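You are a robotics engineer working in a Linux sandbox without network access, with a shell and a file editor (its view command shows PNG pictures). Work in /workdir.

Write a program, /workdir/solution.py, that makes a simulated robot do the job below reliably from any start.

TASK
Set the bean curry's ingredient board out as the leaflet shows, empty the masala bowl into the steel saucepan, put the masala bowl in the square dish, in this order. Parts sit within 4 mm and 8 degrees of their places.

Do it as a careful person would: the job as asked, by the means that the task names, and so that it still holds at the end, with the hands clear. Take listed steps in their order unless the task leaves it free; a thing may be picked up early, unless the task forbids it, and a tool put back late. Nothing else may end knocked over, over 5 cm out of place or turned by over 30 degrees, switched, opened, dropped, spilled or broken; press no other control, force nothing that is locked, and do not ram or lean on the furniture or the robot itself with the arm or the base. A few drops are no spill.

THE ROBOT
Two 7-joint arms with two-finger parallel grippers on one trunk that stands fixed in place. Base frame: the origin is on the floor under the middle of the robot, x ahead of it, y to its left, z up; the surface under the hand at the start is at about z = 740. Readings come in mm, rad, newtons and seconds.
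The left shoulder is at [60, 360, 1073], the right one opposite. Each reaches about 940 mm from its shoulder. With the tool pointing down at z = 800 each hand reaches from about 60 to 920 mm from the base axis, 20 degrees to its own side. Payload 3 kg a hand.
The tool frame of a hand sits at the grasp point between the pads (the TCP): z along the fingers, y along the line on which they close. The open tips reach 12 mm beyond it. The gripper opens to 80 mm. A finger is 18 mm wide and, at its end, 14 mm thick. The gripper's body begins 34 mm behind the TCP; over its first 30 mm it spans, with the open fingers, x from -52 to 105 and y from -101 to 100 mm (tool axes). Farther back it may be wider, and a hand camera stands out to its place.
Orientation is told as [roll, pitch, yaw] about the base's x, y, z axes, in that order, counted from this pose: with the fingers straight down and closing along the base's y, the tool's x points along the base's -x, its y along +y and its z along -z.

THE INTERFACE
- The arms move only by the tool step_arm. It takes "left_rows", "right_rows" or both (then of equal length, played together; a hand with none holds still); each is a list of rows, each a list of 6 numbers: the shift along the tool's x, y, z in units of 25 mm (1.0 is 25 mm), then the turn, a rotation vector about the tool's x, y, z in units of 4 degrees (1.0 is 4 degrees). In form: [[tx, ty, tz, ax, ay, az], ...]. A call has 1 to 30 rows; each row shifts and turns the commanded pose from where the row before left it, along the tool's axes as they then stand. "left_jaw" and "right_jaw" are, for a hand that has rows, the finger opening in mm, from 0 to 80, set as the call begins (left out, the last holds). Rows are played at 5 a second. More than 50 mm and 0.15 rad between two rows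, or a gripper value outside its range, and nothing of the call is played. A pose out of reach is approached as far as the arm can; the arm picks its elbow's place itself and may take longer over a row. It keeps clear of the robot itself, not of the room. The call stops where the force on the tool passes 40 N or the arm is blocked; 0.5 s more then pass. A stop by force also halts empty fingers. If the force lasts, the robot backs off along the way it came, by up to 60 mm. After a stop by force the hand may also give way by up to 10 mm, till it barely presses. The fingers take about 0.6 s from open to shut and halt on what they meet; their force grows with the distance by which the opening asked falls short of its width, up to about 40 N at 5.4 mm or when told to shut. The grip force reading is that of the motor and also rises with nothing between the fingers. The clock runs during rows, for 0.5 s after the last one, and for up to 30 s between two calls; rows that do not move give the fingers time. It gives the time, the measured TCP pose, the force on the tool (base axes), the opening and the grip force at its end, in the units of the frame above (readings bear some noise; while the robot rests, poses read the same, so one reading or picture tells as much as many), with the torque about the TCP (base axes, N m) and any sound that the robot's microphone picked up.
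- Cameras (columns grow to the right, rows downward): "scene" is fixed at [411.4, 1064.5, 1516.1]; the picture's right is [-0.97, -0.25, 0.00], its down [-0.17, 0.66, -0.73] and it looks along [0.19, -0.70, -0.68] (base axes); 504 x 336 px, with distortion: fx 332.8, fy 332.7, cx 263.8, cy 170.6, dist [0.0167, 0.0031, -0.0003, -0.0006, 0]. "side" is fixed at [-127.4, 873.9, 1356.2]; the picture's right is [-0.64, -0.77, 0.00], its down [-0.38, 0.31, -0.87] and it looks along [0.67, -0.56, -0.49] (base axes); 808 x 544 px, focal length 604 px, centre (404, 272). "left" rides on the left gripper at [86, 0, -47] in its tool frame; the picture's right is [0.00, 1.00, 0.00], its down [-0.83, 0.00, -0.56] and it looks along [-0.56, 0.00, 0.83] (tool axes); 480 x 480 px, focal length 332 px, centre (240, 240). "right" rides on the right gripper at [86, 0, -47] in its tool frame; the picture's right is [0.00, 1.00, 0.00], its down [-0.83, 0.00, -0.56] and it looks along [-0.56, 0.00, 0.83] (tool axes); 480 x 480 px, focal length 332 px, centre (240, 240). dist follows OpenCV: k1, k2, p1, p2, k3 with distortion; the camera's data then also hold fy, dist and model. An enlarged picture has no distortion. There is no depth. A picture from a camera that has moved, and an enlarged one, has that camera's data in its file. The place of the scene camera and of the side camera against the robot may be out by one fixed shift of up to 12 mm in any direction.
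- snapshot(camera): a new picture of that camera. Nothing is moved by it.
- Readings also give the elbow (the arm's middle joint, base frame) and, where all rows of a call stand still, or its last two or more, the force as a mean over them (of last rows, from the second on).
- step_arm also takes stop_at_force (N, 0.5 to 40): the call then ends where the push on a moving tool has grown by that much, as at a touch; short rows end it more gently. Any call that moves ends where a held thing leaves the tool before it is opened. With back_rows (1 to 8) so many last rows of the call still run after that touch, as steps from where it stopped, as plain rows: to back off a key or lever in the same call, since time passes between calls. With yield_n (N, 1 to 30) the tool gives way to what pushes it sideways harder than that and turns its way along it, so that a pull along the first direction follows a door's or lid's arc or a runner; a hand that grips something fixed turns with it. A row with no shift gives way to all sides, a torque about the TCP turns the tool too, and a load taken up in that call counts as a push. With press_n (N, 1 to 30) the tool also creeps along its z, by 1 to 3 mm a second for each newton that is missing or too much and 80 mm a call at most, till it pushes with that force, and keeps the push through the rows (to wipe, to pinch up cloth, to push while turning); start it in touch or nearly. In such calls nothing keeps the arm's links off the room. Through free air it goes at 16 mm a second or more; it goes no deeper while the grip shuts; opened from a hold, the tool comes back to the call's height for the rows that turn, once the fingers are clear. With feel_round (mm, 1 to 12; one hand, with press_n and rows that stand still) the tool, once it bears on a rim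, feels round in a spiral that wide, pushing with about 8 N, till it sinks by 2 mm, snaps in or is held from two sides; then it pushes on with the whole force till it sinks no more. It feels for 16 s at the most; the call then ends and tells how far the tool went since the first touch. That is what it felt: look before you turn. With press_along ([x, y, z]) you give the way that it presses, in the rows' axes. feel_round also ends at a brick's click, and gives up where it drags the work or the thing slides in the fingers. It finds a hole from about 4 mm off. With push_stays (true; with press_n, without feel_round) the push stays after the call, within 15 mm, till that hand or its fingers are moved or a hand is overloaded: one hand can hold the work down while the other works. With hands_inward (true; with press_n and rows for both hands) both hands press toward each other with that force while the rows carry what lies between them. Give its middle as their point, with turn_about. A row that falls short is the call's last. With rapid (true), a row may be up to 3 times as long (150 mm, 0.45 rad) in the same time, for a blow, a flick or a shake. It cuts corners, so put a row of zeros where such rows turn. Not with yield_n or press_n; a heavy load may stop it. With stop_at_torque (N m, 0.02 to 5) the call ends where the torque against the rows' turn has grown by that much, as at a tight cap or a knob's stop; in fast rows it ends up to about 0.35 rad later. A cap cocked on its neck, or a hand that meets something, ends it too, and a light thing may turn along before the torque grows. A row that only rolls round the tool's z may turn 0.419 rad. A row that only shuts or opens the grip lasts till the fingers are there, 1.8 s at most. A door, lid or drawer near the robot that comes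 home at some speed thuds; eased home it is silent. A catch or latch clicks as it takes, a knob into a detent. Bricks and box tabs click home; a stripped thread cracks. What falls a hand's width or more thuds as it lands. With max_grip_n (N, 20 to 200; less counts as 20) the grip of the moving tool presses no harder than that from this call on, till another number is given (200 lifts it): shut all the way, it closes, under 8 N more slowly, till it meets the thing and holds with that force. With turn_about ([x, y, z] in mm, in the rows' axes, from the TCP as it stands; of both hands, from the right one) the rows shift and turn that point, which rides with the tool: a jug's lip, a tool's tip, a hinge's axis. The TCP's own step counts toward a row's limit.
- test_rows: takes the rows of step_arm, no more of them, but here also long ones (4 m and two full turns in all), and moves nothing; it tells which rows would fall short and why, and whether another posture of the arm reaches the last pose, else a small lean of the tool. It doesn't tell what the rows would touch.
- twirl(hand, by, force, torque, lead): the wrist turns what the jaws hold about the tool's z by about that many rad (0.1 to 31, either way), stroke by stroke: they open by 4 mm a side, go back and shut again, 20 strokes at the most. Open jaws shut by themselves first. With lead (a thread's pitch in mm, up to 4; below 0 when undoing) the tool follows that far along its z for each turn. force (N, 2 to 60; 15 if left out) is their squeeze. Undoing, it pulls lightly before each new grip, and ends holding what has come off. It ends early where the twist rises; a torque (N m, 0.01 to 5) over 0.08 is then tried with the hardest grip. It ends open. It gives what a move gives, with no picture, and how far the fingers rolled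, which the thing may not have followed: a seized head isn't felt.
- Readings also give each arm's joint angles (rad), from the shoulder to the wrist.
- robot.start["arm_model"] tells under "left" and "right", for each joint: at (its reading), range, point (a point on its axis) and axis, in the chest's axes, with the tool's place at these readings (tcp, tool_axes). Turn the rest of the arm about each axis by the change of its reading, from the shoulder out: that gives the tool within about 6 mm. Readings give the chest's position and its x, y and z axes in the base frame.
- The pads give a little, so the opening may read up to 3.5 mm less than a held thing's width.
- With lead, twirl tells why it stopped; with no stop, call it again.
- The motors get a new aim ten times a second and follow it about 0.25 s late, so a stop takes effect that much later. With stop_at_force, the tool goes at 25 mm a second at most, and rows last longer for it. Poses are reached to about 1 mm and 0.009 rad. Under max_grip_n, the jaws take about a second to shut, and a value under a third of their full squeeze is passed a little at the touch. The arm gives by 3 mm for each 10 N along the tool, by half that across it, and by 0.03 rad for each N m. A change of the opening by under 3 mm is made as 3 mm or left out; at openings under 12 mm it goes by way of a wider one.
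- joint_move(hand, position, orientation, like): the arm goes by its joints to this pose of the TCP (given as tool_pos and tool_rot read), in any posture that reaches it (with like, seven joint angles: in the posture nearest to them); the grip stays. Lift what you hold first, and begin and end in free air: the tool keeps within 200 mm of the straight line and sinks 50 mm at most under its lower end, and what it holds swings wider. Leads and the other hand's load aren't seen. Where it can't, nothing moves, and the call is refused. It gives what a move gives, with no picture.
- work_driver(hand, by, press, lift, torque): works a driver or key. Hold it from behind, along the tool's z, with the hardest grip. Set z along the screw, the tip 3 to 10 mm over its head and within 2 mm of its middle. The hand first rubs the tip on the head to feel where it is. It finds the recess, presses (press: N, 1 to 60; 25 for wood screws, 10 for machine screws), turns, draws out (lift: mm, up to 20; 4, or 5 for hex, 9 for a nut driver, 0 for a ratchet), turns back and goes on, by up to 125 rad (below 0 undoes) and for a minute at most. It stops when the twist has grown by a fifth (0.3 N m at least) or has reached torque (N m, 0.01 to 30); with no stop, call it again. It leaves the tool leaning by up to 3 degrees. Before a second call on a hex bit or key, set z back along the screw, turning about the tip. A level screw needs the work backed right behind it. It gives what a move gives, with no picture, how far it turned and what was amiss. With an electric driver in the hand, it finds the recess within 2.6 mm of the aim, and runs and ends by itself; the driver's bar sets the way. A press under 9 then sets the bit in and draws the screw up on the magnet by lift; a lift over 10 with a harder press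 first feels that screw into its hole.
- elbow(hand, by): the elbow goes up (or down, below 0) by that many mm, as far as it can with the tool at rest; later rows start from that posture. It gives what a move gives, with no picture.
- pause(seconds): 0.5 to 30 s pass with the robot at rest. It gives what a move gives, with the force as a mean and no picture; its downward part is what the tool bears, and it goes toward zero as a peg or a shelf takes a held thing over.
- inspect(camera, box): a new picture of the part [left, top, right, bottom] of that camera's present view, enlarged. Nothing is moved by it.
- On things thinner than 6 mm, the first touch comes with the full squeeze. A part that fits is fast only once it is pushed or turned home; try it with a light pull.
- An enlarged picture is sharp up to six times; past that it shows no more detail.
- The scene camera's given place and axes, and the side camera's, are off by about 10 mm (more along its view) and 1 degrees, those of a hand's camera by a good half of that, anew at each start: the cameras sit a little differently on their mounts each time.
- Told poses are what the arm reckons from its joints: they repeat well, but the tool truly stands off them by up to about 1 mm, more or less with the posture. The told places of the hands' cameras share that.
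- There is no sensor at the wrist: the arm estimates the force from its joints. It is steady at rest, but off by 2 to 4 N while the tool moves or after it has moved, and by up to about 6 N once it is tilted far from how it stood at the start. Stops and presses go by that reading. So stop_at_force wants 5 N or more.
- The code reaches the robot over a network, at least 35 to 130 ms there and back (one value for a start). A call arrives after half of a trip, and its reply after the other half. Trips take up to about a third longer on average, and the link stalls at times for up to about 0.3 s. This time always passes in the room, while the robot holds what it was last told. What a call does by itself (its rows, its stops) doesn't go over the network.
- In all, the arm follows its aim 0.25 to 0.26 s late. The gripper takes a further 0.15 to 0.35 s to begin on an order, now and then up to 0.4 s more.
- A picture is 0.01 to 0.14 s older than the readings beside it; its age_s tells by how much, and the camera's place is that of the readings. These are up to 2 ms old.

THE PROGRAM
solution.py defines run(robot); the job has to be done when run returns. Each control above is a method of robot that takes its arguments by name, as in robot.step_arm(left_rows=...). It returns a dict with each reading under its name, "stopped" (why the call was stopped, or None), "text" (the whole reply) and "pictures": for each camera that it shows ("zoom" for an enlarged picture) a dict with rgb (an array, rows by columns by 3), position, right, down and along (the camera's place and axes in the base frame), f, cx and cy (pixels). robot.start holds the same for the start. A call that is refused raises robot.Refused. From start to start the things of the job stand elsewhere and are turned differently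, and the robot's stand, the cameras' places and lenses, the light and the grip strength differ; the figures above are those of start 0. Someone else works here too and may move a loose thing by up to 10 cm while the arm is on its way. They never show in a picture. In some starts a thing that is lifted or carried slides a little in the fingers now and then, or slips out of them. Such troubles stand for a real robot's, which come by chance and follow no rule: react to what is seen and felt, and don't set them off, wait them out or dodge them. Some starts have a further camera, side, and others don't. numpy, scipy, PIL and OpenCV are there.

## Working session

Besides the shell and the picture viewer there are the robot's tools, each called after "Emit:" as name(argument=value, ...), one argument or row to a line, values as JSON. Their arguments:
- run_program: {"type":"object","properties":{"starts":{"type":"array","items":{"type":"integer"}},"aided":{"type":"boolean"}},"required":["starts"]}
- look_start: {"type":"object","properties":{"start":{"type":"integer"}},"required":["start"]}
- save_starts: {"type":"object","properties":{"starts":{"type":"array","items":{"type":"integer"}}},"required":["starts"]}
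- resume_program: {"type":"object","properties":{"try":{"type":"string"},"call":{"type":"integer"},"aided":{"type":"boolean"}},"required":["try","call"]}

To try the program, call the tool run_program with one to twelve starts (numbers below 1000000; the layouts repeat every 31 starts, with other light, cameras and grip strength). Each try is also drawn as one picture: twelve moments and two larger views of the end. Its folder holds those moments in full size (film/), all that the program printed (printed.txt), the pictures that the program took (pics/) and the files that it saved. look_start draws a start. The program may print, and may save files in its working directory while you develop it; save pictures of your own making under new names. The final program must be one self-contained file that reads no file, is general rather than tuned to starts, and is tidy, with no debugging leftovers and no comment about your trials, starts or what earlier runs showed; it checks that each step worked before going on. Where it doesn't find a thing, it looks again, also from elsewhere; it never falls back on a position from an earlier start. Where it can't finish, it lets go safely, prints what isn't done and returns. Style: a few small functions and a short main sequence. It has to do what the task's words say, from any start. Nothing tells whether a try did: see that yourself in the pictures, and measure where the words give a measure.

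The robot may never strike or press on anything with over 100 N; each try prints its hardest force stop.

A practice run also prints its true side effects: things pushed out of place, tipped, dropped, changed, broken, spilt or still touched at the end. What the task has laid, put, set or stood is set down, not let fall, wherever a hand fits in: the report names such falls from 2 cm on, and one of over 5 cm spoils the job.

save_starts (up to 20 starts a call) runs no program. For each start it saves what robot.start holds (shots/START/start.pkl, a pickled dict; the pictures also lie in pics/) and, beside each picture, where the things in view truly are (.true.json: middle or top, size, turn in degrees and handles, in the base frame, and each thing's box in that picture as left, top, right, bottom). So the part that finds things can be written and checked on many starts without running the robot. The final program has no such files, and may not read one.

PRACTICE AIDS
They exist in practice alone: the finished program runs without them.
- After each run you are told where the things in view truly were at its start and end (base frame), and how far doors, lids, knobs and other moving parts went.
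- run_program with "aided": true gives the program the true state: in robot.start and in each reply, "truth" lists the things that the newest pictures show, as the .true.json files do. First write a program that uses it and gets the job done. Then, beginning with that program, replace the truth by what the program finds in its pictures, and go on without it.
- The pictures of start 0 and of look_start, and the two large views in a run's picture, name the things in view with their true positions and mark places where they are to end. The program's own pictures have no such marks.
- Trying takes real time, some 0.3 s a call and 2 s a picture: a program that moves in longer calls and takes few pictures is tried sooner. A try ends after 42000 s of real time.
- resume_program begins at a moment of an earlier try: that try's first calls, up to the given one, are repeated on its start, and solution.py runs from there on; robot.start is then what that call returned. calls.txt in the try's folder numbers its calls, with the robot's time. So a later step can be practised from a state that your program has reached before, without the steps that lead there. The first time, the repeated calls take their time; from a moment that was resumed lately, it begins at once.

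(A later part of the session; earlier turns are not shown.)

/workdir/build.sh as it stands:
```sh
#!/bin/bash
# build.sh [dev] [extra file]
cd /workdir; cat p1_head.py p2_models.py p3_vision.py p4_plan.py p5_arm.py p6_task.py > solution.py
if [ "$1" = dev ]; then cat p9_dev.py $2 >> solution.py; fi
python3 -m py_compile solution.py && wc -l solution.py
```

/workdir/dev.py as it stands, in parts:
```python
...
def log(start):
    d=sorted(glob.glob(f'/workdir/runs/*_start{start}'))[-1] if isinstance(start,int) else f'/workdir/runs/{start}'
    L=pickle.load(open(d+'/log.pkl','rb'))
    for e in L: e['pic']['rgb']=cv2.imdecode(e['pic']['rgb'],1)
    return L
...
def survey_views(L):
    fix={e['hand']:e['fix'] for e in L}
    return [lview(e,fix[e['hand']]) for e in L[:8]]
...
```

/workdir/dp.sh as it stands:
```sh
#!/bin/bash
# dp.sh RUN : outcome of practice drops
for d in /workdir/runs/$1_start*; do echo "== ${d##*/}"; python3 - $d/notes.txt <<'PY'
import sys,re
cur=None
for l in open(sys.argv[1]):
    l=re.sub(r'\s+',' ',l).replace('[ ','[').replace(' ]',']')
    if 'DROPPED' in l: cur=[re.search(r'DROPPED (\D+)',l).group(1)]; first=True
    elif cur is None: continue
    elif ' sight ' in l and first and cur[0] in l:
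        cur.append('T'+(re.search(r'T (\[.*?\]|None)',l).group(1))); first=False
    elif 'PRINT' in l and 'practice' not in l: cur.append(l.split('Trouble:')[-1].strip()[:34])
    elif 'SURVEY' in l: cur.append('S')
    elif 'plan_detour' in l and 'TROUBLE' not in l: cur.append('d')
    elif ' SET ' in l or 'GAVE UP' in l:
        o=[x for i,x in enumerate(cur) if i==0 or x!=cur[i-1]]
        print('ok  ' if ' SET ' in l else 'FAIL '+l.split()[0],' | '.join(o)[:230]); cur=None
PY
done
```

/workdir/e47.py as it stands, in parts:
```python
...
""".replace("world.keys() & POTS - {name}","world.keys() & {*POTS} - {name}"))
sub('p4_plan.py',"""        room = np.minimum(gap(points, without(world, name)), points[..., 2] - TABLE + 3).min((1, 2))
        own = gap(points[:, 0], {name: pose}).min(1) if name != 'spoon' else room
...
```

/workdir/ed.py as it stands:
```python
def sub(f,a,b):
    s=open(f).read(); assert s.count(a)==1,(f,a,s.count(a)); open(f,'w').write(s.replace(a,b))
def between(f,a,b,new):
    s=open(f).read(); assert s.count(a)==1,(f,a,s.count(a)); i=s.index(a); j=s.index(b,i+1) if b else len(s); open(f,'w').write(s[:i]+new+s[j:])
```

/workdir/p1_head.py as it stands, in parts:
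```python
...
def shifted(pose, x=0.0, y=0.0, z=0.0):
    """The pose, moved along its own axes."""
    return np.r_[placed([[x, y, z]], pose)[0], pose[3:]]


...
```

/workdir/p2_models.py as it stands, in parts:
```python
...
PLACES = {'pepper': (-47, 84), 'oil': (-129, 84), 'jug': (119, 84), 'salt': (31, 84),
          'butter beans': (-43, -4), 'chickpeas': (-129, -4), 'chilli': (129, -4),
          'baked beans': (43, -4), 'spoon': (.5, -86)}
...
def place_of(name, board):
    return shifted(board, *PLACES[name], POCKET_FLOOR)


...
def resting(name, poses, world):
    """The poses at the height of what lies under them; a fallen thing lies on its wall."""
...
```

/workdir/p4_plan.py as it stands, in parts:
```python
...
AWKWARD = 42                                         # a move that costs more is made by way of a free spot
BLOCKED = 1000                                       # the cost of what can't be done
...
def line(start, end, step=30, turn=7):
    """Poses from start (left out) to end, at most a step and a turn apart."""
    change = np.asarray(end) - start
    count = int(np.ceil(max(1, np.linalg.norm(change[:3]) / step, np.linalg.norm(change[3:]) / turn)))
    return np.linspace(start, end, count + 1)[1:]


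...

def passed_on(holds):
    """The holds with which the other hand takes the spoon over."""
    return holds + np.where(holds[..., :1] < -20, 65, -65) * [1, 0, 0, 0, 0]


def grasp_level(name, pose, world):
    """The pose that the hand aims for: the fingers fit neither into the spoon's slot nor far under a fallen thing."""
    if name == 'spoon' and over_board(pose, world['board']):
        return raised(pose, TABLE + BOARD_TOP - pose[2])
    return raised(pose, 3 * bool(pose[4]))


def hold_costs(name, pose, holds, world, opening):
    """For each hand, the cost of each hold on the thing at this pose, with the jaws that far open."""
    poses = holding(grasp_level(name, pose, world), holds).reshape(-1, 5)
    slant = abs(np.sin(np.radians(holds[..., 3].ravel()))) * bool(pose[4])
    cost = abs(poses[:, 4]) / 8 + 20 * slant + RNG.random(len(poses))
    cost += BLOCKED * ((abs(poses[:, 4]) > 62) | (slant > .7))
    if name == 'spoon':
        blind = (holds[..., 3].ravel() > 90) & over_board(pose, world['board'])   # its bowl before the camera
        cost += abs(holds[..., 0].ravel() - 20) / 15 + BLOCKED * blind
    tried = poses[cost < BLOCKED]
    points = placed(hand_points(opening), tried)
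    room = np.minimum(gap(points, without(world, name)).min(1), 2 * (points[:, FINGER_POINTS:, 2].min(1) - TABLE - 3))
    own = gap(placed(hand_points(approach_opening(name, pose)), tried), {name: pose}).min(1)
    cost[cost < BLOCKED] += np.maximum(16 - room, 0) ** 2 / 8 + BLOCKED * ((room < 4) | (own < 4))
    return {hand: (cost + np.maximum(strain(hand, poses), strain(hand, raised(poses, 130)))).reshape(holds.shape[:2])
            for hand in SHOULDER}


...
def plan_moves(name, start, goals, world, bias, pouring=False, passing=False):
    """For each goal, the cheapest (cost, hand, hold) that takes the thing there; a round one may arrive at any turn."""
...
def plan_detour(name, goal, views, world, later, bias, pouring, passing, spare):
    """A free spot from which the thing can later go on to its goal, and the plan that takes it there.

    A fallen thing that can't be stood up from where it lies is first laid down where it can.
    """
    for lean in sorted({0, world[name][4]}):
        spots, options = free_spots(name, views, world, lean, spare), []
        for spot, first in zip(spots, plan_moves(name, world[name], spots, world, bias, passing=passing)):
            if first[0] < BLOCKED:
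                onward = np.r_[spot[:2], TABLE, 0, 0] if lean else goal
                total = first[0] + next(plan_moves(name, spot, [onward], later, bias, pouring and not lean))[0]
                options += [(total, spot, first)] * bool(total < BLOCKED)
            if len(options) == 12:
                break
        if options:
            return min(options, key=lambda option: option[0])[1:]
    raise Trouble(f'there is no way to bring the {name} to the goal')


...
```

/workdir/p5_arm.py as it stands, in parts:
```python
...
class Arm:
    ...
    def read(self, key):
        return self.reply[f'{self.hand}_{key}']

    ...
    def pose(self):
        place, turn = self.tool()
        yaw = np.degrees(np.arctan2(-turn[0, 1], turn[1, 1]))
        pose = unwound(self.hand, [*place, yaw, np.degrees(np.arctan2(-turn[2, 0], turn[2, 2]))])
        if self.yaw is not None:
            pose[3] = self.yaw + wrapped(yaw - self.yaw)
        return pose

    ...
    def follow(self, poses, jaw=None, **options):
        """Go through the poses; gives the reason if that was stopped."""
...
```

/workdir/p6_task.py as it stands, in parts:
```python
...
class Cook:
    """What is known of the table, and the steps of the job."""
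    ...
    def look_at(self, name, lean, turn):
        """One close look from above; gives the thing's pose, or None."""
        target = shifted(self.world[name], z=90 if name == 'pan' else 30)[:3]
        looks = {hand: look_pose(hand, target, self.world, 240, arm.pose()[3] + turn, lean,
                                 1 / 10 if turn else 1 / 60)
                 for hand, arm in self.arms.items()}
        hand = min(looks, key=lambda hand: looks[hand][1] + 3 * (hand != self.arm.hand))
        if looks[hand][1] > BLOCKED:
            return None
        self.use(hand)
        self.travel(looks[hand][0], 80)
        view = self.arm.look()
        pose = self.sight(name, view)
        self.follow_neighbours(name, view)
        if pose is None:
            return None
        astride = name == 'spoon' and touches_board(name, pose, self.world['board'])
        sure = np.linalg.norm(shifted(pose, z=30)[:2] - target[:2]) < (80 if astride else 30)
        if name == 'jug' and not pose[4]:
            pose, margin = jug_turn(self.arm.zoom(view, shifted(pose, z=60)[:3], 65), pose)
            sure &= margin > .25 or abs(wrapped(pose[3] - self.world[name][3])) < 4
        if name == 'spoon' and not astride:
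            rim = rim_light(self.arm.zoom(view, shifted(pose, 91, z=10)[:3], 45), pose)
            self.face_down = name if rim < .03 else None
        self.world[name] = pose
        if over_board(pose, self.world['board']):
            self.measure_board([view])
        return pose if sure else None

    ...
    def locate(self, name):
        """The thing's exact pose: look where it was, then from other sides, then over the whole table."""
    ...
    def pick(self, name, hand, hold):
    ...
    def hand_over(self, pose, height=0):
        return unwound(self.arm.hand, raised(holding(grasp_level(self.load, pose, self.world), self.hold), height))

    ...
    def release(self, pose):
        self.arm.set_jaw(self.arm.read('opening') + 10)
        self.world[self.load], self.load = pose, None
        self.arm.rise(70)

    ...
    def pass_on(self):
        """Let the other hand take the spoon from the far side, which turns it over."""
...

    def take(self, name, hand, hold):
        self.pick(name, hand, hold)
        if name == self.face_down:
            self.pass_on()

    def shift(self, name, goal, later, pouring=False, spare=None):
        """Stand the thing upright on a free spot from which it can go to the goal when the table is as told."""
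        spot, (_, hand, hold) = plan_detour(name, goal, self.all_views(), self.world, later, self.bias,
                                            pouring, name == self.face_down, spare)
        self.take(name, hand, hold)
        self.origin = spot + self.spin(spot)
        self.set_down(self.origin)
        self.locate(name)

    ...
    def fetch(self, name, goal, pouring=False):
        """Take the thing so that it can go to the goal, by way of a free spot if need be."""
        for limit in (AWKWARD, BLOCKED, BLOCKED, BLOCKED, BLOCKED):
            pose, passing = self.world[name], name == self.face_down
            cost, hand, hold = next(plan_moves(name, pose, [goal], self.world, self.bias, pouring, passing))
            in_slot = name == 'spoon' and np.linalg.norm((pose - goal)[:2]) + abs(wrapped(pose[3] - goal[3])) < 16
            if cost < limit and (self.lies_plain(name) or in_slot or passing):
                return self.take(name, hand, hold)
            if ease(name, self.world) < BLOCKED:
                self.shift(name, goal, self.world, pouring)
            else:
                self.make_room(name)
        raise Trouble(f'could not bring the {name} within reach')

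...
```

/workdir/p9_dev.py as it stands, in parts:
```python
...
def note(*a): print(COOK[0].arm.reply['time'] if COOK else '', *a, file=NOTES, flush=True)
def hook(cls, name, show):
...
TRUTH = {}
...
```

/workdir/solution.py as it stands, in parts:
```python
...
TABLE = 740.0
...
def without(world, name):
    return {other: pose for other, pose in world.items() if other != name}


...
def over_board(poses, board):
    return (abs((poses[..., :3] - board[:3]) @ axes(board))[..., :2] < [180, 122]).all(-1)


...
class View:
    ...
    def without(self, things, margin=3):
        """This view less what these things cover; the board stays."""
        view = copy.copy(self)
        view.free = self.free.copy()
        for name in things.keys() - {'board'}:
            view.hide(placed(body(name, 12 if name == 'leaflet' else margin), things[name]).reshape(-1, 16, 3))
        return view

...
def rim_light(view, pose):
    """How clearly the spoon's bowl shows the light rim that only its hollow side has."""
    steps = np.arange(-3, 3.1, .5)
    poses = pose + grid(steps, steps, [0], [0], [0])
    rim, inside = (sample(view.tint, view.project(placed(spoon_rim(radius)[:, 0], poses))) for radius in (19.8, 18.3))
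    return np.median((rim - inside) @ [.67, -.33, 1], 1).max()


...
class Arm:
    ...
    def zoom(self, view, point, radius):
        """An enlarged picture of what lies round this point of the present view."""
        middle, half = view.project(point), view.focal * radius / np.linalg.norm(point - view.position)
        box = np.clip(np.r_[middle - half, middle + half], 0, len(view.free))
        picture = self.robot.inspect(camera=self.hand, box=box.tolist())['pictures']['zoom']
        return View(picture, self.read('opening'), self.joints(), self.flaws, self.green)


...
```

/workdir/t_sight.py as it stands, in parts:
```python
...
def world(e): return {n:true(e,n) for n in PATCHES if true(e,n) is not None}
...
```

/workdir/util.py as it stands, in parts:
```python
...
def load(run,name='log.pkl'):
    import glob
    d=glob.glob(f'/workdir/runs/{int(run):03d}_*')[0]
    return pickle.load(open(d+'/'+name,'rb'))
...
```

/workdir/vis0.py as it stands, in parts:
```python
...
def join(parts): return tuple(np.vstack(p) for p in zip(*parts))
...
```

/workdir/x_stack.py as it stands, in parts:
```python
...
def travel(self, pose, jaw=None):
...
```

Emit:
run_program(
  starts=[204,205,209,211],
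  aided=true,
)

```text
start 204: the program ran to its end; ended at 597 s after 425 calls; force stops 0; side effects: none; picture: runs/048_start204/film.png
truly, at the start (base frame, mm): ingredient board middle [516.0, 116.0, 749.0], turned -92.0 degrees; curry spoon middle [526.0, 338.0, 747.0], turned 0.0 degrees; oil cruet middle [690.0, 288.0, 797.0], turned -165.0 degrees; pepper grinder middle [737.0, 167.0, 795.0], turned -175.0 degrees; salt cellar middle [715.0, 424.0, 776.0], turned 170.0 degrees; tomato jug middle [745.0, 29.0, 778.0], turned 7.0 degrees; chickpea pot middle [505.0, 550.0, 765.0], turned -24.0 degrees; butter bean pot middle [430.0, 426.0, 765.0], turned 154.0 degrees; baked bean pot middle [591.0, 479.0, 765.0], turned -8.0 degrees; chilli dish middle [404.0, 556.0, 755.0], turned 35.0 degrees; masala bowl middle [417.0, -120.0, 757.0], turned -112.0 degrees; steel saucepan middle [660.0, -246.0, 795.0], turned -22.0 degrees; saucer top [418.0, -277.0, 744.0], turned -104.0 degrees; cork mat middle [600.0, -222.0, 744.0], turned -84.0 degrees
truly, at the end (base frame, mm): ingredient board middle [516.0, 116.0, 749.0], turned -92.0 degrees; curry spoon middle [430.0, 118.0, 758.0], turned -92.0 degrees; oil cruet middle [603.0, 244.0, 808.0], turned -177.0 degrees; pepper grinder middle [602.0, 161.0, 806.0], turned -176.0 degrees; salt cellar middle [600.0, 83.0, 787.0], turned 168.0 degrees; tomato jug middle [597.0, -16.0, 789.0], turned -91.0 degrees; chickpea pot middle [516.0, 246.0, 776.0], turned -76.0 degrees; butter bean pot middle [513.0, 160.0, 776.0], turned -179.0 degrees; baked bean pot middle [512.0, 74.0, 776.0], turned 10.0 degrees; chilli dish middle [509.0, -13.0, 766.0], turned 114.0 degrees; masala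 bowl middle [417.0, -120.0, 757.0], turned -112.0 degrees; steel saucepan middle [660.0, -246.0, 795.0], turned -22.0 degrees; saucer top [418.0, -277.0, 744.0], turned -104.0 degrees

start 205: the program ran to its end; ended at 609 s after 418 calls; force stops 0; side effects: none; picture: runs/048_start205/film.png
truly, at the start (base frame, mm): ingredient board middle [565.0, -61.0, 749.0], turned -87.0 degrees; curry spoon middle [506.0, 180.0, 747.0], turned -7.0 degrees; oil cruet middle [711.0, 208.0, 797.0], turned 15.0 degrees; pepper grinder middle [649.0, 309.0, 795.0], turned 119.0 degrees; salt cellar middle [667.0, 409.0, 776.0], turned 119.0 degrees; tomato jug middle [759.0, 30.0, 778.0], turned -16.0 degrees; chickpea pot middle [780.0, 287.0, 765.0], turned -168.0 degrees; butter bean pot middle [419.0, 298.0, 765.0], turned 19.0 degrees; baked bean pot middle [543.0, 336.0, 765.0], turned 133.0 degrees; chilli dish middle [452.0, 412.0, 755.0], turned -82.0 degrees; masala bowl middle [362.0, -240.0, 757.0], turned -136.0 degrees; steel saucepan middle [662.0, -474.0, 795.0], turned -56.0 degrees; saucer top [414.0, -435.0, 744.0], turned -103.0 degrees; cork mat middle [621.0, -388.0, 744.0], turned -88.0 degrees
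truly, at the end (base frame, mm): ingredient board middle [565.0, -61.0, 749.0], turned -87.0 degrees; curry spoon middle [480.0, -65.0, 758.0], turned -87.0 degrees; oil cruet middle [644.0, 71.0, 808.0], turned 27.0 degrees; pepper grinder middle [648.0, -9.0, 806.0], turned 112.0 degrees; salt cellar middle [651.0, -87.0, 787.0], turned 51.0 degrees; tomato jug middle [656.0, -187.0, 789.0], turned -87.0 degrees; chickpea pot middle [556.0, 68.0, 776.0], turned 165.0 degrees; butter bean pot middle [558.0, -18.0, 776.0], turned 162.0 degrees; baked bean pot middle [563.0, -104.0, 776.0], turned -38.0 degrees; chilli dish middle [568.0, -190.0, 766.0], turned -10.0 degrees; masala bowl middle [362.0, -240.0, 757.0], turned -136.0 degrees; steel saucepan middle [662.0, -474.0, 795.0], turned -56.0 degrees; saucer top [414.0, -435.0, 744.0], turned -103.0 degrees; square dish middle [414.0, -435.0, 746.0], turned -103.0 degrees

start 209: the program ran to its end; ended at 783 s after 506 calls; force stops 0; side effects: none; picture: runs/048_start209/film.png
truly, at the start (base frame, mm): ingredient board middle [594.0, 50.0, 749.0], turned -83.0 degrees; curry spoon middle [641.0, 281.0, 747.0], turned 0.0 degrees; oil cruet middle [808.0, 220.0, 797.0], turned -119.0 degrees; pepper grinder middle [738.0, 356.0, 795.0], turned 156.0 degrees; salt cellar middle [456.0, 383.0, 776.0], turned -170.0 degrees; tomato jug middle [801.0, -29.0, 778.0], turned -166.0 degrees; chickpea pot middle [830.0, 343.0, 765.0], turned -1.0 degrees; butter bean pot middle [854.0, 480.0, 765.0], turned -141.0 degrees; baked bean pot middle [565.0, 397.0, 765.0], turned 72.0 degrees; chilli dish middle [476.0, 487.0, 755.0], turned 68.0 degrees; masala bowl middle [509.0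, -241.0, 757.0], turned 102.0 degrees; steel saucepan middle [812.0, -333.0, 787.0], turned -33.0 degrees; saucer top [494.0, -378.0, 744.0], turned -105.0 degrees; cork mat middle [689.0, -283.0, 744.0], turned -71.0 degrees; square dish middle [494.0, -378.0, 746.0], turned -105.0 degrees
truly, at the end (base frame, mm): ingredient board middle [594.0, 50.0, 749.0], turned -83.0 degrees; curry spoon middle [508.0, 40.0, 758.0], turned -83.0 degrees; oil cruet middle [661.0, 188.0, 808.0], turned -121.0 degrees; pepper grinder middle [671.0, 105.0, 806.0], turned 143.0 degrees; salt cellar middle [680.0, 29.0, 787.0], turned -163.0 degrees; tomato jug middle [694.0, -69.0, 789.0], turned -84.0 degrees; chickpea pot middle [575.0, 176.0, 776.0], turned -5.0 degrees; butter bean pot middle [584.0, 92.0, 776.0], turned 79.0 degrees; baked bean pot middle [594.0, 6.0, 776.0], turned 114.0 degrees; chilli dish middle [605.0, -80.0, 766.0], turned 55.0 degrees; masala bowl middle [509.0, -241.0, 757.0], turned 102.0 degrees; steel saucepan middle [812.0, -333.0, 787.0], turned -33.0 degrees; saucer top [494.0, -378.0, 744.0], turned -105.0 degrees; square dish middle [494.0, -378.0, 746.0], turned -105.0 degrees

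start 211: the program ran to its end; ended at 608 s after 420 calls; force stops 0; side effects: none; picture: runs/048_start211/film.png
truly, at the start (base frame, mm): ingredient board middle [586.0, 10.0, 749.0], turned -90.0 degrees; curry spoon middle [561.0, 233.0, 747.0], turned 0.0 degrees; oil cruet middle [779.0, 183.0, 797.0], turned 127.0 degrees; pepper grinder middle [814.0, 342.0, 795.0], turned -58.0 degrees; salt cellar middle [791.0, 451.0, 776.0], turned 140.0 degrees; tomato jug middle [793.0, 26.0, 778.0], turned 2.0 degrees; chickpea pot middle [534.0, 435.0, 765.0], turned 142.0 degrees; butter bean pot middle [517.0, 329.0, 765.0], turned -72.0 degrees; baked bean pot middle [645.0, 306.0, 765.0], turned 4.0 degrees; chilli dish middle [444.0, 450.0, 755.0], turned -83.0 degrees; masala bowl middle [578.0, -229.0, 757.0], turned 103.0 degrees; steel saucepan middle [812.0, -357.0, 787.0], turned 3.0 degrees; saucer top [472.0, -345.0, 744.0], turned -98.0 degrees; cork mat middle [629.0, -376.0, 744.0], turned -86.0 degrees; square dish middle [472.0, -345.0, 746.0], turned -98.0 degrees
truly, at the end (base frame, mm): ingredient board middle [586.0, 10.0, 749.0], turned -90.0 degrees; curry spoon middle [500.0, 10.0, 758.0], turned -90.0 degrees; oil cruet middle [670.0, 139.0, 808.0], turned 127.0 degrees; pepper grinder middle [670.0, 57.0, 806.0], turned -58.0 degrees; salt cellar middle [671.0, -22.0, 787.0], turned 60.0 degrees; tomato jug middle [671.0, -120.0, 789.0], turned -91.0 degrees; chickpea pot middle [582.0, 139.0, 776.0], turned 142.0 degrees; butter bean pot middle [581.0, 52.0, 776.0], turned -102.0 degrees; baked bean pot middle [582.0, -34.0, 776.0], turned 157.0 degrees; chilli dish middle [583.0, -119.0, 766.0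], turned -83.0 degrees; masala bowl middle [578.0, -229.0, 757.0], turned 103.0 degrees; steel saucepan middle [812.0, -357.0, 787.0], turned 3.0 degrees; saucer top [472.0, -345.0, 744.0], turned -98.0 degrees; square dish middle [472.0, -345.0, 746.0], turned -98.0 degrees
```

```bash
cd /workdir && ./dp.sh 048 | cut -c1-200; for s in 204 205 209 211; do echo == $s; grep -A30 'DROPPED spoon' runs/048_start$s/notes.txt | grep -E 'sight|FORCE|pick' | sed 's/  */ /g; s/\[ /[/g' | cut -c1-120; done
```

```text
== 048_start204
ok   baked beans  | T[511. 163. 822. 143. 18.] | d | no longer see the baked beans at t | d
ok   spoon  | T[524. 331. 747. -3. 0.]
== 048_start205
ok   baked beans  | T[561. -18. 823. -54. 9.] | d
ok   spoon  | T[502. 170. 747. -11. 0.]
== 048_start209
ok   baked beans  | T[587. 89. 822. -113. 20.] | d | no longer see the baked beans at t | d
ok   spoon  | T[630. 263. 747. 2. 0.] | d
== 048_start211
ok   baked beans  | T[578. 54. 821. 179. 20.] | d | no longer see the baked beans at t | d
ok   spoon  | T[559. 228. 747. -4. 0.]
== 204
559.4 sight 71 spoon [524.6 330.5 740. 357.4 0. ] T [524. 331. 747. -3. 0.] d [7.5 -0.6] ERR [0.6 -0.5 0.4]
570.9 pick spoon left [-60. 0. 14.5 0. 0. ] [-59.9 0.3 14.1 -360.3 -0.1] 12.9 20.2
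589.4 sight 76 spoon [429.1 118.7 751. -91.5 0. ] T [430. 118. 758. -92. 0.] d [-1.5 1.1] ERR [-0.9 0.7 0.5]
== 205
562.7 sight 69 spoon [503.2 170.6 740. 349.2 0. ] T [502. 170. 747. -11. 0.] d [6.1 -1.1] ERR [1.2 0.6 0.2]
573.8 pick spoon left [10. 0. 14.5 0. 0. ] [10.6 0.1 14.6 -359.7 -0.3] 12.0 24.2
591.6 sight 74 spoon [480.1 -64.4 751. -86.6 0. ] T [480. -65. 758. -87. 0.] d [0.3 0.7] ERR [0.1 0.6 0.4]
== 209
699.7 sight 78 spoon [629.6 262.6 740. 1.6 0. ] T [630. 263. 747. 2. 0.] d [7. -1.8] ERR [-0.4 -0.4 -0.4]
719.4 pick spoon left [-90. 0. 17.5 180. 36. ] [-90.1 -0.2 17.7 -179.8 35.9] 12.9 18.5
737.2 sight 81 spoon [558.7 339.3 740. 186.9 0. ] T [560. 340. 747. -173. 0.] d [-1.3 -0.7] ERR [-1.3 -0.7 -0.1]
754.6 pick spoon left [20. 0. 14.5 0. 0. ] [20. 0.1 14.5 -359.6 0.2] 11.7 19.6
774.0 sight 86 spoon [506. 39.6 751. -82.7 0. ] T [508. 40. 758. -83. 0.] d [-1.5 0.9] ERR [-2. -0.4 0.3]
== 211
568.2 sight 71 spoon [560.1 227.9 740. -3.7 0. ] T [559. 228. 747. -4. 0.] d [7.4 1.8] ERR [1.1 -0.1 0.3]
579.6 pick spoon left [-40. 0. 14.5 0. 0. ] [-40. -0. 14.7 0.1 0. ] 12.9 25.7
598.6 sight 76 spoon [499.8 10.1 751. -89.8 0. ] T [500. 10. 758. -90. 0.] d [-0.6 0.9] ERR [-0.2 0.1 0.2]
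```

```bash
cd /workdir && cat > x_nudge.py <<'E'

# ---- practice only: lay the spoon along the board's edge, and the pepper against the spoon
_print = print
def print(*a, **k): _print(*a, **k) if k else note('PRINT', *a)
hook(None, 'plan_nudge', lambda a, k, r: (a[0], *r))
hook(Cook, 'make_room', lambda a, k, r: (a[1], TRUTH.get(a[1])))
_pe = Cook.persist
def lay(self, name):
    self.locate(name)
    if name == 'spoon':
        goal = shifted(self.world['board'], -180 - 23, -10) + [0, 0, 0, 90, 0]
        self.pick(name, 'left', np.array([20, 0, 14.5, 0, 0.]))
    else:
        s = self.locate('spoon'); self.locate(name)
        goal = resting(name, shifted(s, -85, 29) + [0, 0, 0, 0, 90], self.world); self.world[name][3] = s[3]
        self.pick(name, 'left', np.array([0, 0, 86, 0, -45.])); self.hold[3] = 0
    self.travel(self.hand_over(goal, 50)); self.arm.follow(line(self.arm.pose(), self.hand_over(goal, 18), 10), stop_at_force=6); self.release(goal)
    note('DROPPED', name, 0, 0, goal)
def pe(self, step, *a):
    if step.__name__ in ('put_bowl_in_dish', 'empty_bowl') or (a and a[0] not in ('pepper', 'spoon')): return True
    if a: _pe(self, lambda: lay(self, a[0]))
    ok = _pe(self, step, *a)
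    if a: note('SET' if ok else 'GAVE UP', a[0], TRUTH.get(a[0]), self.world[a[0]])
    return True
Cook.persist = pe
E
./build.sh dev x_nudge.py
```

```text
1645 solution.py
```

Emit:
run_program(
  starts=[201,207,209],
  aided=true,
)

```text
start 201: the program ran to its end; ended at 443 s after 292 calls; force stops 0; side effects: none; picture: runs/049_start201/film.png
truly, at the start (base frame, mm): ingredient board middle [636.0, 60.0, 749.0], turned -90.0 degrees; curry spoon middle [612.0, 287.0, 747.0], turned 3.0 degrees; oil cruet middle [802.0, 290.0, 797.0], turned 92.0 degrees; pepper grinder middle [660.0, 501.0, 795.0], turned -81.0 degrees; salt cellar middle [833.0, 366.0, 776.0], turned -34.0 degrees; tomato jug middle [813.0, -18.0, 778.0], turned -105.0 degrees; chickpea pot middle [829.0, 176.0, 765.0], turned -38.0 degrees; butter bean pot middle [522.0, 363.0, 765.0], turned -9.0 degrees; baked bean pot middle [783.0, 473.0, 765.0], turned -82.0 degrees; chilli dish middle [633.0, 408.0, 755.0], turned -25.0 degrees; masala bowl middle [547.0, -235.0, 757.0], turned -122.0 degrees; steel saucepan middle [811.0, -276.0, 795.0], turned -27.0 degrees; saucer top [555.0, -351.0, 744.0], turned -90.0 degrees
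truly, at the end (base frame, mm): ingredient board middle [636.0, 60.0, 749.0], turned -90.0 degrees; curry spoon middle [633.0, 302.0, 747.0], turned -14.0 degrees; oil cruet middle [802.0, 290.0, 797.0], turned 92.0 degrees; pepper grinder middle [719.0, 107.0, 806.0], turned -149.0 degrees; salt cellar middle [833.0, 366.0, 776.0], turned -34.0 degrees; tomato jug middle [813.0, -18.0, 778.0], turned -105.0 degrees; chickpea pot middle [829.0, 176.0, 765.0], turned -38.0 degrees; butter bean pot middle [522.0, 363.0, 765.0], turned -9.0 degrees; baked bean pot middle [783.0, 473.0, 765.0], turned -82.0 degrees; chilli dish middle [633.0, 408.0, 755.0], turned -25.0 degrees; masala bowl middle [547.0, -235.0, 757.0], turned -122.0 degrees; steel saucepan middle [811.0, -276.0, 795.0], turned -27.0 degrees; saucer top [555.0, -351.0, 744.0], turned -90.0 degrees

start 207: the program ran to its end; ended at 398 s after 266 calls; force stops 0; side effects: none; picture: runs/049_start207/film.png
truly, at the start (base frame, mm): ingredient board middle [586.0, -40.0, 749.0], turned -90.0 degrees; curry spoon middle [563.0, 219.0, 747.0], turned -19.0 degrees; oil cruet middle [816.0, -216.0, 797.0], turned 8.0 degrees; pepper grinder middle [611.0, 452.0, 795.0], turned 69.0 degrees; salt cellar middle [704.0, 376.0, 776.0], turned 136.0 degrees; tomato jug middle [769.0, -94.0, 778.0], turned -173.0 degrees; chickpea pot middle [472.0, 487.0, 765.0], turned -33.0 degrees; butter bean pot middle [738.0, 260.0, 765.0], turned -174.0 degrees; baked bean pot middle [537.0, 341.0, 765.0], turned -57.0 degrees; chilli dish middle [440.0, 345.0, 755.0], turned -148.0 degrees; masala bowl middle [476.0, -281.0, 757.0], turned 15.0 degrees; steel saucepan middle [724.0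, -427.0, 795.0], turned -22.0 degrees; saucer top [486.0, -421.0, 744.0], turned -82.0 degrees
truly, at the end (base frame, mm): ingredient board middle [586.0, -40.0, 749.0], turned -90.0 degrees; curry spoon middle [499.0, -41.0, 758.0], turned -90.0 degrees; oil cruet middle [816.0, -216.0, 797.0], turned 8.0 degrees; pepper grinder middle [669.0, 6.0, 806.0], turned -78.0 degrees; salt cellar middle [704.0, 376.0, 776.0], turned 136.0 degrees; tomato jug middle [769.0, -94.0, 778.0], turned -173.0 degrees; chickpea pot middle [472.0, 487.0, 765.0], turned -33.0 degrees; butter bean pot middle [738.0, 260.0, 765.0], turned -174.0 degrees; baked bean pot middle [537.0, 341.0, 765.0], turned -57.0 degrees; chilli dish middle [440.0, 345.0, 755.0], turned -148.0 degrees; masala bowl middle [476.0, -281.0, 757.0], turned 15.0 degrees; steel saucepan middle [724.0, -427.0, 795.0], turned -22.0 degrees; saucer top [486.0, -421.0, 744.0], turned -82.0 degrees; square dish middle [486.0, -421.0, 746.0], turned -82.0 degrees

start 209: the program ran to its end; ended at 402 s after 262 calls; force stops 0; side effects: none; picture: runs/049_start209/film.png
truly, at the start (base frame, mm): ingredient board middle [594.0, 50.0, 749.0], turned -83.0 degrees; curry spoon middle [641.0, 281.0, 747.0], turned 0.0 degrees; oil cruet middle [808.0, 220.0, 797.0], turned -119.0 degrees; pepper grinder middle [738.0, 356.0, 795.0], turned 156.0 degrees; salt cellar middle [456.0, 383.0, 776.0], turned -170.0 degrees; tomato jug middle [801.0, -29.0, 778.0], turned -166.0 degrees; chickpea pot middle [830.0, 343.0, 765.0], turned -1.0 degrees; butter bean pot middle [854.0, 480.0, 765.0], turned -141.0 degrees; baked bean pot middle [565.0, 397.0, 765.0], turned 72.0 degrees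; chilli dish middle [476.0, 487.0, 755.0], turned 68.0 degrees; masala bowl middle [509.0, -241.0, 757.0], turned 102.0 degrees; steel saucepan middle [812.0, -333.0, 787.0], turned -33.0 degrees; saucer top [494.0, -378.0, 744.0], turned -105.0 degrees; cork mat middle [689.0, -283.0, 744.0], turned -71.0 degrees; square dish middle [494.0, -378.0, 746.0], turned -105.0 degrees
truly, at the end (base frame, mm): ingredient board middle [594.0, 50.0, 749.0], turned -83.0 degrees; curry spoon middle [508.0, 39.0, 758.0], turned -83.0 degrees; oil cruet middle [808.0, 220.0, 797.0], turned -119.0 degrees; pepper grinder middle [672.0, 106.0, 806.0], turned 57.0 degrees; salt cellar middle [456.0, 383.0, 776.0], turned -170.0 degrees; tomato jug middle [801.0, -29.0, 778.0], turned -166.0 degrees; chickpea pot middle [830.0, 343.0, 765.0], turned -1.0 degrees; butter bean pot middle [854.0, 480.0, 765.0], turned -141.0 degrees; baked bean pot middle [565.0, 397.0, 765.0], turned 72.0 degrees; chilli dish middle [476.0, 487.0, 755.0], turned 68.0 degrees; masala bowl middle [509.0, -241.0, 757.0], turned 102.0 degrees; steel saucepan middle [812.0, -333.0, 787.0], turned -33.0 degrees; saucer top [494.0, -378.0, 744.0], turned -105.0 degrees; square dish middle [494.0, -378.0, 746.0], turned -105.0 degrees
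```

```bash
cd /workdir && ./dp.sh 049 | cut -c1-200; for s in 201 207 209; do echo == $s; grep -A60 'DROPPED pepper' runs/049_start$s/notes.txt | grep -E 'DROPPED|nudge|make_room|FORCE|PRINT|detour|GAVE|sight [0-9]+ spoon' | sed 's/  */ /g; s/\[ /[/g' | cut -c1-130; done
```

```text
== 049_start201
ok   pepper  | T[577. 311. 760. -86. 91.] | d
FAIL 437.9 spoon  | T[630. 264. 747. 0. 178.] | there is no way to bring the spoon
== 049_start207
ok   pepper  | T[539. 259. 760. 70. 91.] | d
ok   spoon  | T[576. 165. 747. -1. 0.]
== 049_start209
ok   pepper  | T[611. 309. 760. 88. 91.] | d | the hand does not hold the pepper
ok   spoon  | T[560. 251. 747. 7. 0.]
== 201
197.4 DROPPED pepper 0 0 [525.2 312.7 759.8 3.2 90.7]
206.2 sight 31 spoon [611.8 284.2 740. 5.7 0. ] T [612. 283. 747. 6. 0.] d [0. -4.3] ERR [-0.2 1.2 -0.3]
206.2 plan_detour spoon [600. 580. 740. -90. 0.]
234.1 sight 34 spoon [600.2 581.2 740. 270. 0. ] T [601. 580. 747. -90. 0.] d [0.2 1.2] ERR [-0.8 1.2 -0. ]
239.5 make_room pepper [577. 311. 760. -86. 91.]
239.5 plan_detour pepper [480. 500. 740. 4.5 0. ]
317.9 sight 43 spoon [600.1 581.1 740. 269.9 0. ] T [601. 580. 747. -90. 0.] d [-0.1 -0.1] ERR [-0.9 1.1 -0.1]
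330.6 PRINT Trouble: the left arm did not get there (stopped in row 4 (left hand): the held thing left the tool; the commanded pos
337.1 sight 46 spoon [566.1 582.5 740. 264.1 0. ] T [566. 578. 747. -96. 177.] d [-34. 32.6] ERR [0.1 4.5 0.1]
343.0 sight 48 spoon [565.7 582.8 740. 263.3 0. ] T [566. 578. 747. -96. 177.] d [-0.4 0.4] ERR [-0.3 4.8 -0.7]
366.2 DROPPED spoon 0 0 [626.2 264.6 740. 0. 0. ]
370.4 sight 50 spoon [626.3 265.6 740. 0.2 0. ] T [630. 264. 747. 0. 178.] d [0.1 1. ] ERR [-3.7 1.6 0.2]
370.4 plan_nudge spoon left [716.2 265.9 765.8 0.2 -10. ] [-0.1 20. 0. 0. 0. ]
387.7 sight 52 spoon [628.4 303.9 740. 346.1 0. ] T [633. 302. 747. -14. 177.] d [2.1 18.3] ERR [-4.6 1.9 0.1]
387.7 make_room spoon [633. 302. 747. -14. 177.]
387.7 plan_detour TROUBLE there is no way to bring the spoon to the goal
387.7 PRINT Trouble: there is no way to bring the spoon to the goal
396.6 sight 54 spoon [630.2 303.6 740. 346.2 0. ] T [633. 302. 747. -14. 177.] d [1.9 -0.4] ERR [-2.8 1.6 0.2]
396.6 plan_detour TROUBLE there is no way to bring the spoon to the goal
396.6 PRINT Trouble: there is no way to bring the spoon to the goal
405.3 sight 56 spoon [628.9 303.9 740. 346.3 0. ] T [633. 302. 747. -14. 177.] d [-1.3 0.4] ERR [-4.1 1.9 0.3]
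405.3 plan_detour TROUBLE there is no way to bring the spoon to the goal
405.3 PRINT Trouble: there is no way to bring the spoon to the goal
414.4 sight 58 spoon [628.1 304. 740. 346.3 0. ] T [633. 302. 747. -14. 177.] d [-0.9 0. ] ERR [-4.9 2. 0.3]
414.4 plan_detour TROUBLE there is no way to bring the spoon to the goal
414.4 PRINT Trouble: there is no way to bring the spoon to the goal
423.2 sight 60 spoon [628. 304.1 740. 346.4 0. ] T [633. 302. 747. -14. 177.] d [-0.1 0.2] ERR [-5. 2.1 0.4]
423.2 plan_detour TROUBLE there is no way to bring the spoon to the goal
== 207
193.2 DROPPED pepper 0 0 [491.4 273.1 759.8 341.2 90.7]
201.9 sight 31 spoon [562.1 218.1 740. 341.5 0. ] T [563. 219. 747. -19. 0.] d [-0.4 -0.2] ERR [-0.9 -0.9 0.5]
201.9 plan_detour spoon [640. 540. 740. 0. 0.]
229.7 sight 34 spoon [639.4 539. 740. -0.2 0. ] T [641. 539. 747. 0. 0.] d [-0.6 -1. ] ERR [-1.6 -0. -0.2]
235.5 make_room pepper [539. 259. 760. 70. 91.]
235.5 plan_detour pepper [520. 420. 740. -19.9 0. ]
309.9 sight 43 spoon [639.4 539.3 740. -0.2 0. ] T [641. 539. 747. 0. 0.] d [0. 0.3] ERR [-1.6 0.3 -0.2]
335.0 DROPPED spoon 0 0 [575.2 163.7 740. -0. 0. ]
338.7 sight 46 spoon [575. 164.6 740. -1.1 0. ] T [576. 165. 747. -1. 0.] d [-0.2 0.9] ERR [-1. -0.4 -0.1]
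338.7 plan_nudge spoon left [667. 162.9 766. -91.1 0. ] [0.4 20. 0. 0. 0. ]
357.5 sight 48 spoon [576. 183.2 740. -1. 0. ] T [577. 183. 747. -1. 0.] d [0.6 -1.4] ERR [-1. 0.2 -0. ]
357.5 make_room spoon [577. 183. 747. -1. 0.]
388.8 sight 53 spoon [497.5 -40.9 751. -89.8 0. ] T [499. -41. 758. -90. 0.] d [-1.4 -1.1] ERR [-1.5 0.1 0.2]
398.1 PRINT Done.
== 209
175.4 DROPPED pepper 0 0 [554.9 309.6 759.8 0. 90.7]
185.5 sight 26 spoon [639.7 279.7 740. 0.2 0. ] T [641. 281. 747. 0. 0.] d [-0.2 -0.9] ERR [-1.3 -1.3 0.2]
185.5 plan_detour spoon [640. 540. 740. 6.9 0. ]
214.3 sight 29 spoon [639.9 539.7 740. 6.6 0. ] T [641. 540. 747. 6. 0.] d [-0.1 -0.3] ERR [-1.1 -0.3 0.6]
219.4 make_room pepper [611. 309. 760. 88. 91.]
219.4 plan_detour pepper [640. 340. 740. -0.2 0. ]
264.7 PRINT Trouble: the hand does not hold the pepper
310.2 sight 40 spoon [639.9 539.8 740. 6.6 0. ] T [641. 540. 747. 6. 0.] d [-0. 0.1] ERR [-1.1 -0.2 0.6]
335.0 DROPPED spoon 0 0 [558.8 249.7 740. 6.9 0. ]
338.9 sight 43 spoon [559. 250.1 740. 7.3 0. ] T [560. 251. 747. 7. 0.] d [0.3 0.4] ERR [-1. -0.9 0.3]
338.9 plan_nudge spoon left [650.3 261.8 766. -82.7 0. ] [31.8 24.2 0. 0. 0. ]
358.9 sight 45 spoon [587.3 271. 740. 7.4 0. ] T [588. 271. 747. 7. 0.] d [-3.6 -3.3] ERR [-0.7 0. 0.4]
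358.9 make_room spoon [588. 271. 747. 7. 0.]
392.9 sight 50 spoon [505.8 38.2 751. -82.8 0. ] T [508. 39. 758. -83. 0.] d [-1.8 -0.5] ERR [-2.2 -0.8 0.2]
401.6 PRINT Done.
```

```bash
cd /workdir && cat t_face3.py
```

```text
from dev import *
rows=pickle.load(open('pour_cases.pkl','rb')); seen={}
for run,e in rows.items(): seen[int(run.split('start')[1])%31]=e['world']
out=[]
for k in sorted(seen):
    W=dict(seen[k]); B=W['board']; W.update({n:place_of(n,B) for n in PLACES}); W['spoon']=np.array([B[0],B[1]+240,740,0,0])
    out.append((k,round(next(plan_moves('spoon',W['spoon'],[place_of('spoon',B)],W,lambda h,w:0,False,True))[0])))
print(out)
```

```bash
cd /workdir && cat > t_face4.py <<'E'
from dev import *
src=open('p4_plan.py').read()
a="        cost += abs(holds[..., 0].ravel() - 20) / 15 + BLOCKED * blind\n"
exec(src.replace(a,"        cost += abs(holds[..., 0].ravel() - 20) / 15 + blind * np.where(holds[..., 0].ravel() < -60, AWKWARD, BLOCKED)\n"))
rows=pickle.load(open('pour_cases.pkl','rb')); seen={}
for run,e in rows.items(): seen[int(run.split('start')[1])%31]=e['world']
for dx,dy,yaw in ((0,240,0),(0,330,-60),(-60,350,170)):
  out=[]
  for k in sorted(seen):
    W=dict(seen[k]); B=W['board']; W.update({n:place_of(n,B) for n in PLACES}); W['spoon']=np.array([B[0]+dx,B[1]+dy,740,yaw,0])
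    c,h,hold=next(plan_moves('spoon',W['spoon'],[place_of('spoon',B)],W,lambda h,w:0,False,True))
    out.append(f'{k}:{c:.0f}{h[0]}{hold[0]:.0f}/{hold[3]:.0f}/{hold[4]:.0f}')
  print(' '.join(out))
E
python3 t_face4.py
```

```text
0:1026l-60/0/0 1:14l30/0/0 2:1013l-60/180/0 3:1011l-70/180/0 4:1012l-70/180/0 5:1011l-70/180/0 6:1013l-70/180/0 7:18r-60/0/0 8:23r-70/0/0 9:1012l-70/180/0 10:1012l-70/180/0 11:1010l-60/180/0 12:1008l-60/180/0 13:1012l-60/180/0 14:1011l-70/180/0 15:1011l-70/180/0 16:1011l-70/180/0 17:1010l-60/180/0 18:1014l-60/180/0 19:18r-80/0/0 20:1014l-80/180/0 21:19r-70/0/0 22:19r-80/0/0 23:1013l-80/180/0 24:1011l-60/180/0 25:1010l-70/180/0 26:1011l-70/180/0 27:1016l-70/180/0 28:1012l-70/180/0 29:1010l-60/180/0 30:1011l-70/180/0
0:1008l-40/180/0 1:14l50/0/0 2:68l-10/180/0 3:1022l20/0/0 4:75l0/180/20 5:1017l-60/180/20 6:1010l-30/180/0 7:1022l30/0/0 8:1020l-40/0/0 9:78l0/180/20 10:1010l-50/180/0 11:1019l-50/180/28 12:1019l-60/180/28 13:71l-10/180/10 14:79l0/180/20 15:1016l-50/180/20 16:1015l-50/180/20 17:1022l-30/0/0 18:72l0/180/20 19:31r30/0/20 20:1020l-60/180/20 21:1021l-30/0/0 22:31r30/0/20 23:1016l-50/180/20 24:75l0/180/20 25:1020l-50/180/28 26:1015l-40/180/20 27:66l-20/180/0 28:1016l-40/180/20 29:1016l-40/180/20 30:75l0/180/20
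0:1005l-30/180/0 1:18l-30/0/0 2:62l0/180/0 3:60l0/180/0 4:60l0/180/0 5:59l0/180/0 6:60l0/180/0 7:60l0/180/0 8:59l0/180/0 9:59l0/180/0 10:64l0/180/0 11:59l0/180/0 12:59l0/180/0 13:61l0/180/0 14:61l0/180/0 15:58l0/180/0 16:59l0/180/0 17:60l0/180/0 18:61l0/180/0 19:59l0/180/0 20:60l0/180/0 21:59l0/180/0 22:59l0/180/0 23:59l0/180/0 24:59l0/180/0 25:59l0/180/0 26:59l0/180/0 27:59l0/180/0 28:59l0/180/0 29:59l0/180/0 30:59l0/180/0
```

```bash
cd /workdir && cat x_flip.py; for p in 2 3 4 5 6; do cp p${p}_$(case $p in 2) echo models;; 3) echo vision;; 4) echo plan;; 5) echo arm;; 6) echo task;; esac).py p${p}_v42a.txt; done; ls p*_v42a.txt
```

```text
# ---- practice only: take the spoon once for face down, so that it is turned over twice
_rl = rim_light; ONCE = []
def rim_light(view, pose):
    r = _rl(view, pose)
    if len(COOK[0].seated) == 8 and not ONCE: ONCE.append(1); return 0
    return r
p2_v42a.txt
p3_v42a.txt
p4_v42a.txt
p5_v42a.txt
p6_v42a.txt
```

```bash
cd /workdir && cat > e50.py <<'E'
from ed import *
f='p4_plan.py'
between(f,"def passed_on(holds):","def grasp_level",'''def passed_on(holds):
    """The holds with which the other hand takes the spoon over: at the handle's end, if that is free."""
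    along = holds[..., :1]
    return np.concatenate([np.where(along < -35, along + 65, -100), holds[..., 1:]], -1)


''')
sub(f,"""        blind = (holds[..., 3].ravel() > 90) & over_board(pose, world['board'])   # its bowl before the camera
        cost += abs(holds[..., 0].ravel() - 20) / 15 + BLOCKED * blind
""","""        along, turn = holds[..., 0].ravel(), holds[..., 3].ravel()
        blind = (turn > 90) & (along > -95) & over_board(pose, world['board'])    # its bowl before the camera
        cost += abs(along - 20) / 15 + BLOCKED * blind
""")
sub(f,"plan_moves(name, world[name], spots, world, bias, passing=passing)):","plan_moves(name, world[name], spots, world, bias)):")
sub(f,"""                onward = np.r_[spot[:2], TABLE, 0, 0] if lean else goal
                total = first[0] + next(plan_moves(name, spot, [onward], later, bias, pouring and not lean))[0]
""","""                onward = [np.r_[spot[:2], TABLE, 0, 0] if lean else goal]
                total = first[0] + next(plan_moves(name, spot, onward, later, bias, pouring and not lean, passing))[0]
""")
f='p6_task.py'
between(f,"    def take(self, name, hand, hold):","    def shift(","")
sub(f,"        self.take(name, hand, hold)\n        self.origin = spot","        self.pick(name, hand, hold)\n        self.origin = spot")
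sub(f,"                return self.take(name, hand, hold)\n","                self.pick(name, hand, hold)\n                return self.pass_on() if passing else None\n")
sub(f,"""        if name == 'spoon' and not astride:
            rim = rim_light(self.arm.zoom(view, shifted(pose, 91, z=10)[:3], 45), pose)
            self.face_down = name if rim < .03 else None
""","""        if name == 'spoon':
            flipped = not astride and rim_light(self.arm.zoom(view, shifted(pose, 91, z=10)[:3], 45), pose) < .03
            self.face_down = name if flipped else None
""")
E
python3 e50.py && ./build.sh && awk 'length>120' solution.py
cat > t_face5.py <<'E'
from dev import *
import time
rows=pickle.load(open('pour_cases.pkl','rb')); seen={}
for run,e in rows.items(): seen[int(run.split('start')[1])%31]=(run,e['world'])
for k in sorted(seen):
    run,W=seen[k]; W=dict(W); B=W['board']; L=log(run.split('/')[-1] if '/' in run else run); V=survey_views(L); W0=L[22]['world']
    for v in V: v.tint*=v.without({n:W0[n] for n in PLACES},12).free
    W.update({n:place_of(n,B) for n in PLACES}); W['spoon']=np.array([B[0],B[1]+240,740,0,0]); g=place_of('spoon',B); t=time.time()
    c,h,hold=next(plan_moves('spoon',W['spoon'],[g],W,lambda h,w:0,False,True)); s=f'{k} direct {c:.0f}{h[0]}'
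    if c>AWKWARD:
        try:
            spot,first=plan_detour('spoon',g,V,W,W,lambda h,w:0,False,True,None)
            c,h,hold=next(plan_moves('spoon',spot,[g],W,lambda h,w:0,False,True)); s+=f' via {spot[[0,1,3]].round()} {first[0]:.0f} {c:.0f}{h[0]} {hold[[0,3,4]]}'
        except Trouble as e: s+=' NONE'
    print(s,round(time.time()-t),flush=True)
E
timeout 560 python3 t_face5.py | sed 's/  */ /g'
```

```text
1557 solution.py
0 direct 1026l via [800. 20. -4.] 16 23r [-40. 0. -10.] 17
1 direct 18l 0
2 direct 1013l via [600. 460. -1.] 12 31l [ 20. 180. -10.] 1
3 direct 1011l via [520. 300. 180.] 15 17l [ 20. 180. 0.] 1
4 direct 1012l via [560. 380. 180.] 16 18l [ 20. 180. 0.] 2
5 direct 1011l via [680. 340. 180.] 16 19l [ 20. 180. 0.] 2
6 direct 1013l via [560. 460. 0.] 13 29l [ 10. 180. -10.] 2
7 direct 18r 0
8 direct 24r 0
9 direct 1012l via [680. 420. 181.] 16 21l [ 10. 180. 0.] 2
10 direct 1012l via [680. 460. 181.] 17 29l [ 20. 180. -10.] 1
11 direct 1009l via [640. 300. 177.] 13 17l [ 20. 180. 0.] 2
12 direct 1010l via [640. 300. 175.] 13 17l [ 20. 180. 0.] 1
13 direct 1013l via [520. 420. 175.] 17 18l [ 20. 180. 0.] 1
14 direct 1011l via [640. 420. 179.] 16 22l [ 20. 180. 0.] 1
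15 direct 1011l via [640. 340. 180.] 14 18l [ 20. 180. 0.] 2
16 direct 1011l via [600. 340. 1.] 13 21l [ 20. 180. 0.] 2
17 direct 1009l via [560. 300. 178.] 14 18l [ 20. 180. 0.] 2
18 direct 1014l via [520. 420. 178.] 18 18l [ 10. 180. 0.] 2
19 direct 18r 0
20 direct 1013l via [520. 300. 185.] 17 19l [ 20. 180. 0.] 2
21 direct 18r 0
22 direct 19r 0
23 direct 1013l via [640. 340. 187.] 17 17l [ 20. 180. 0.] 2
24 direct 1011l via [600. 420. 178.] 15 19l [ 20. 180. 0.] 2
25 direct 1009l via [560. 300. 180.] 14 18l [ 10. 180. 0.] 1
26 direct 1012l via [640. 340. 180.] 15 18l [ 20. 180. 0.] 2
27 direct 1015l via [600. 460. 3.] 16 27l [ 20. 180. -10.] 2
28 direct 1011l via [640. 380. 181.] 15 17l [ 20. 180. 0.] 2
29 direct 1010l via [560. 380. 177.] 14 18l [ 20. 180. 0.] 2
30 direct 1011l via [600. 420. 180.] 15 18l [ 20. 180. 0.] 2
```

```bash
cd /workdir && cat > x_flip2.py <<'E'

# ---- practice only: take the spoon for face down until it has been passed over
_print = print
def print(*a, **k): _print(*a, **k) if k else note('PRINT', *a)
_rl = rim_light; PASSED = []
def rim_light(view, pose):
    r = _rl(view, pose)
    return r if PASSED else 0
hook(Cook, 'pass_on', lambda a, k, r: (PASSED.append(1), a[0].arm.hand, a[0].hold, a[0].arm.read('opening')))
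_pe = Cook.persist
def pe(self, step, *a):
    if step.__name__ in ('put_bowl_in_dish', 'empty_bowl') or (a and a[0] in ('jug', 'salt', 'pepper')): return True
    ok = _pe(self, step, *a)
    if a: note('SET' if ok else 'GAVE UP', a[0], TRUTH.get(a[0]), self.world[a[0]])
    return True
Cook.persist = pe
E
./build.sh dev x_flip2.py
```

```text
1634 solution.py
```

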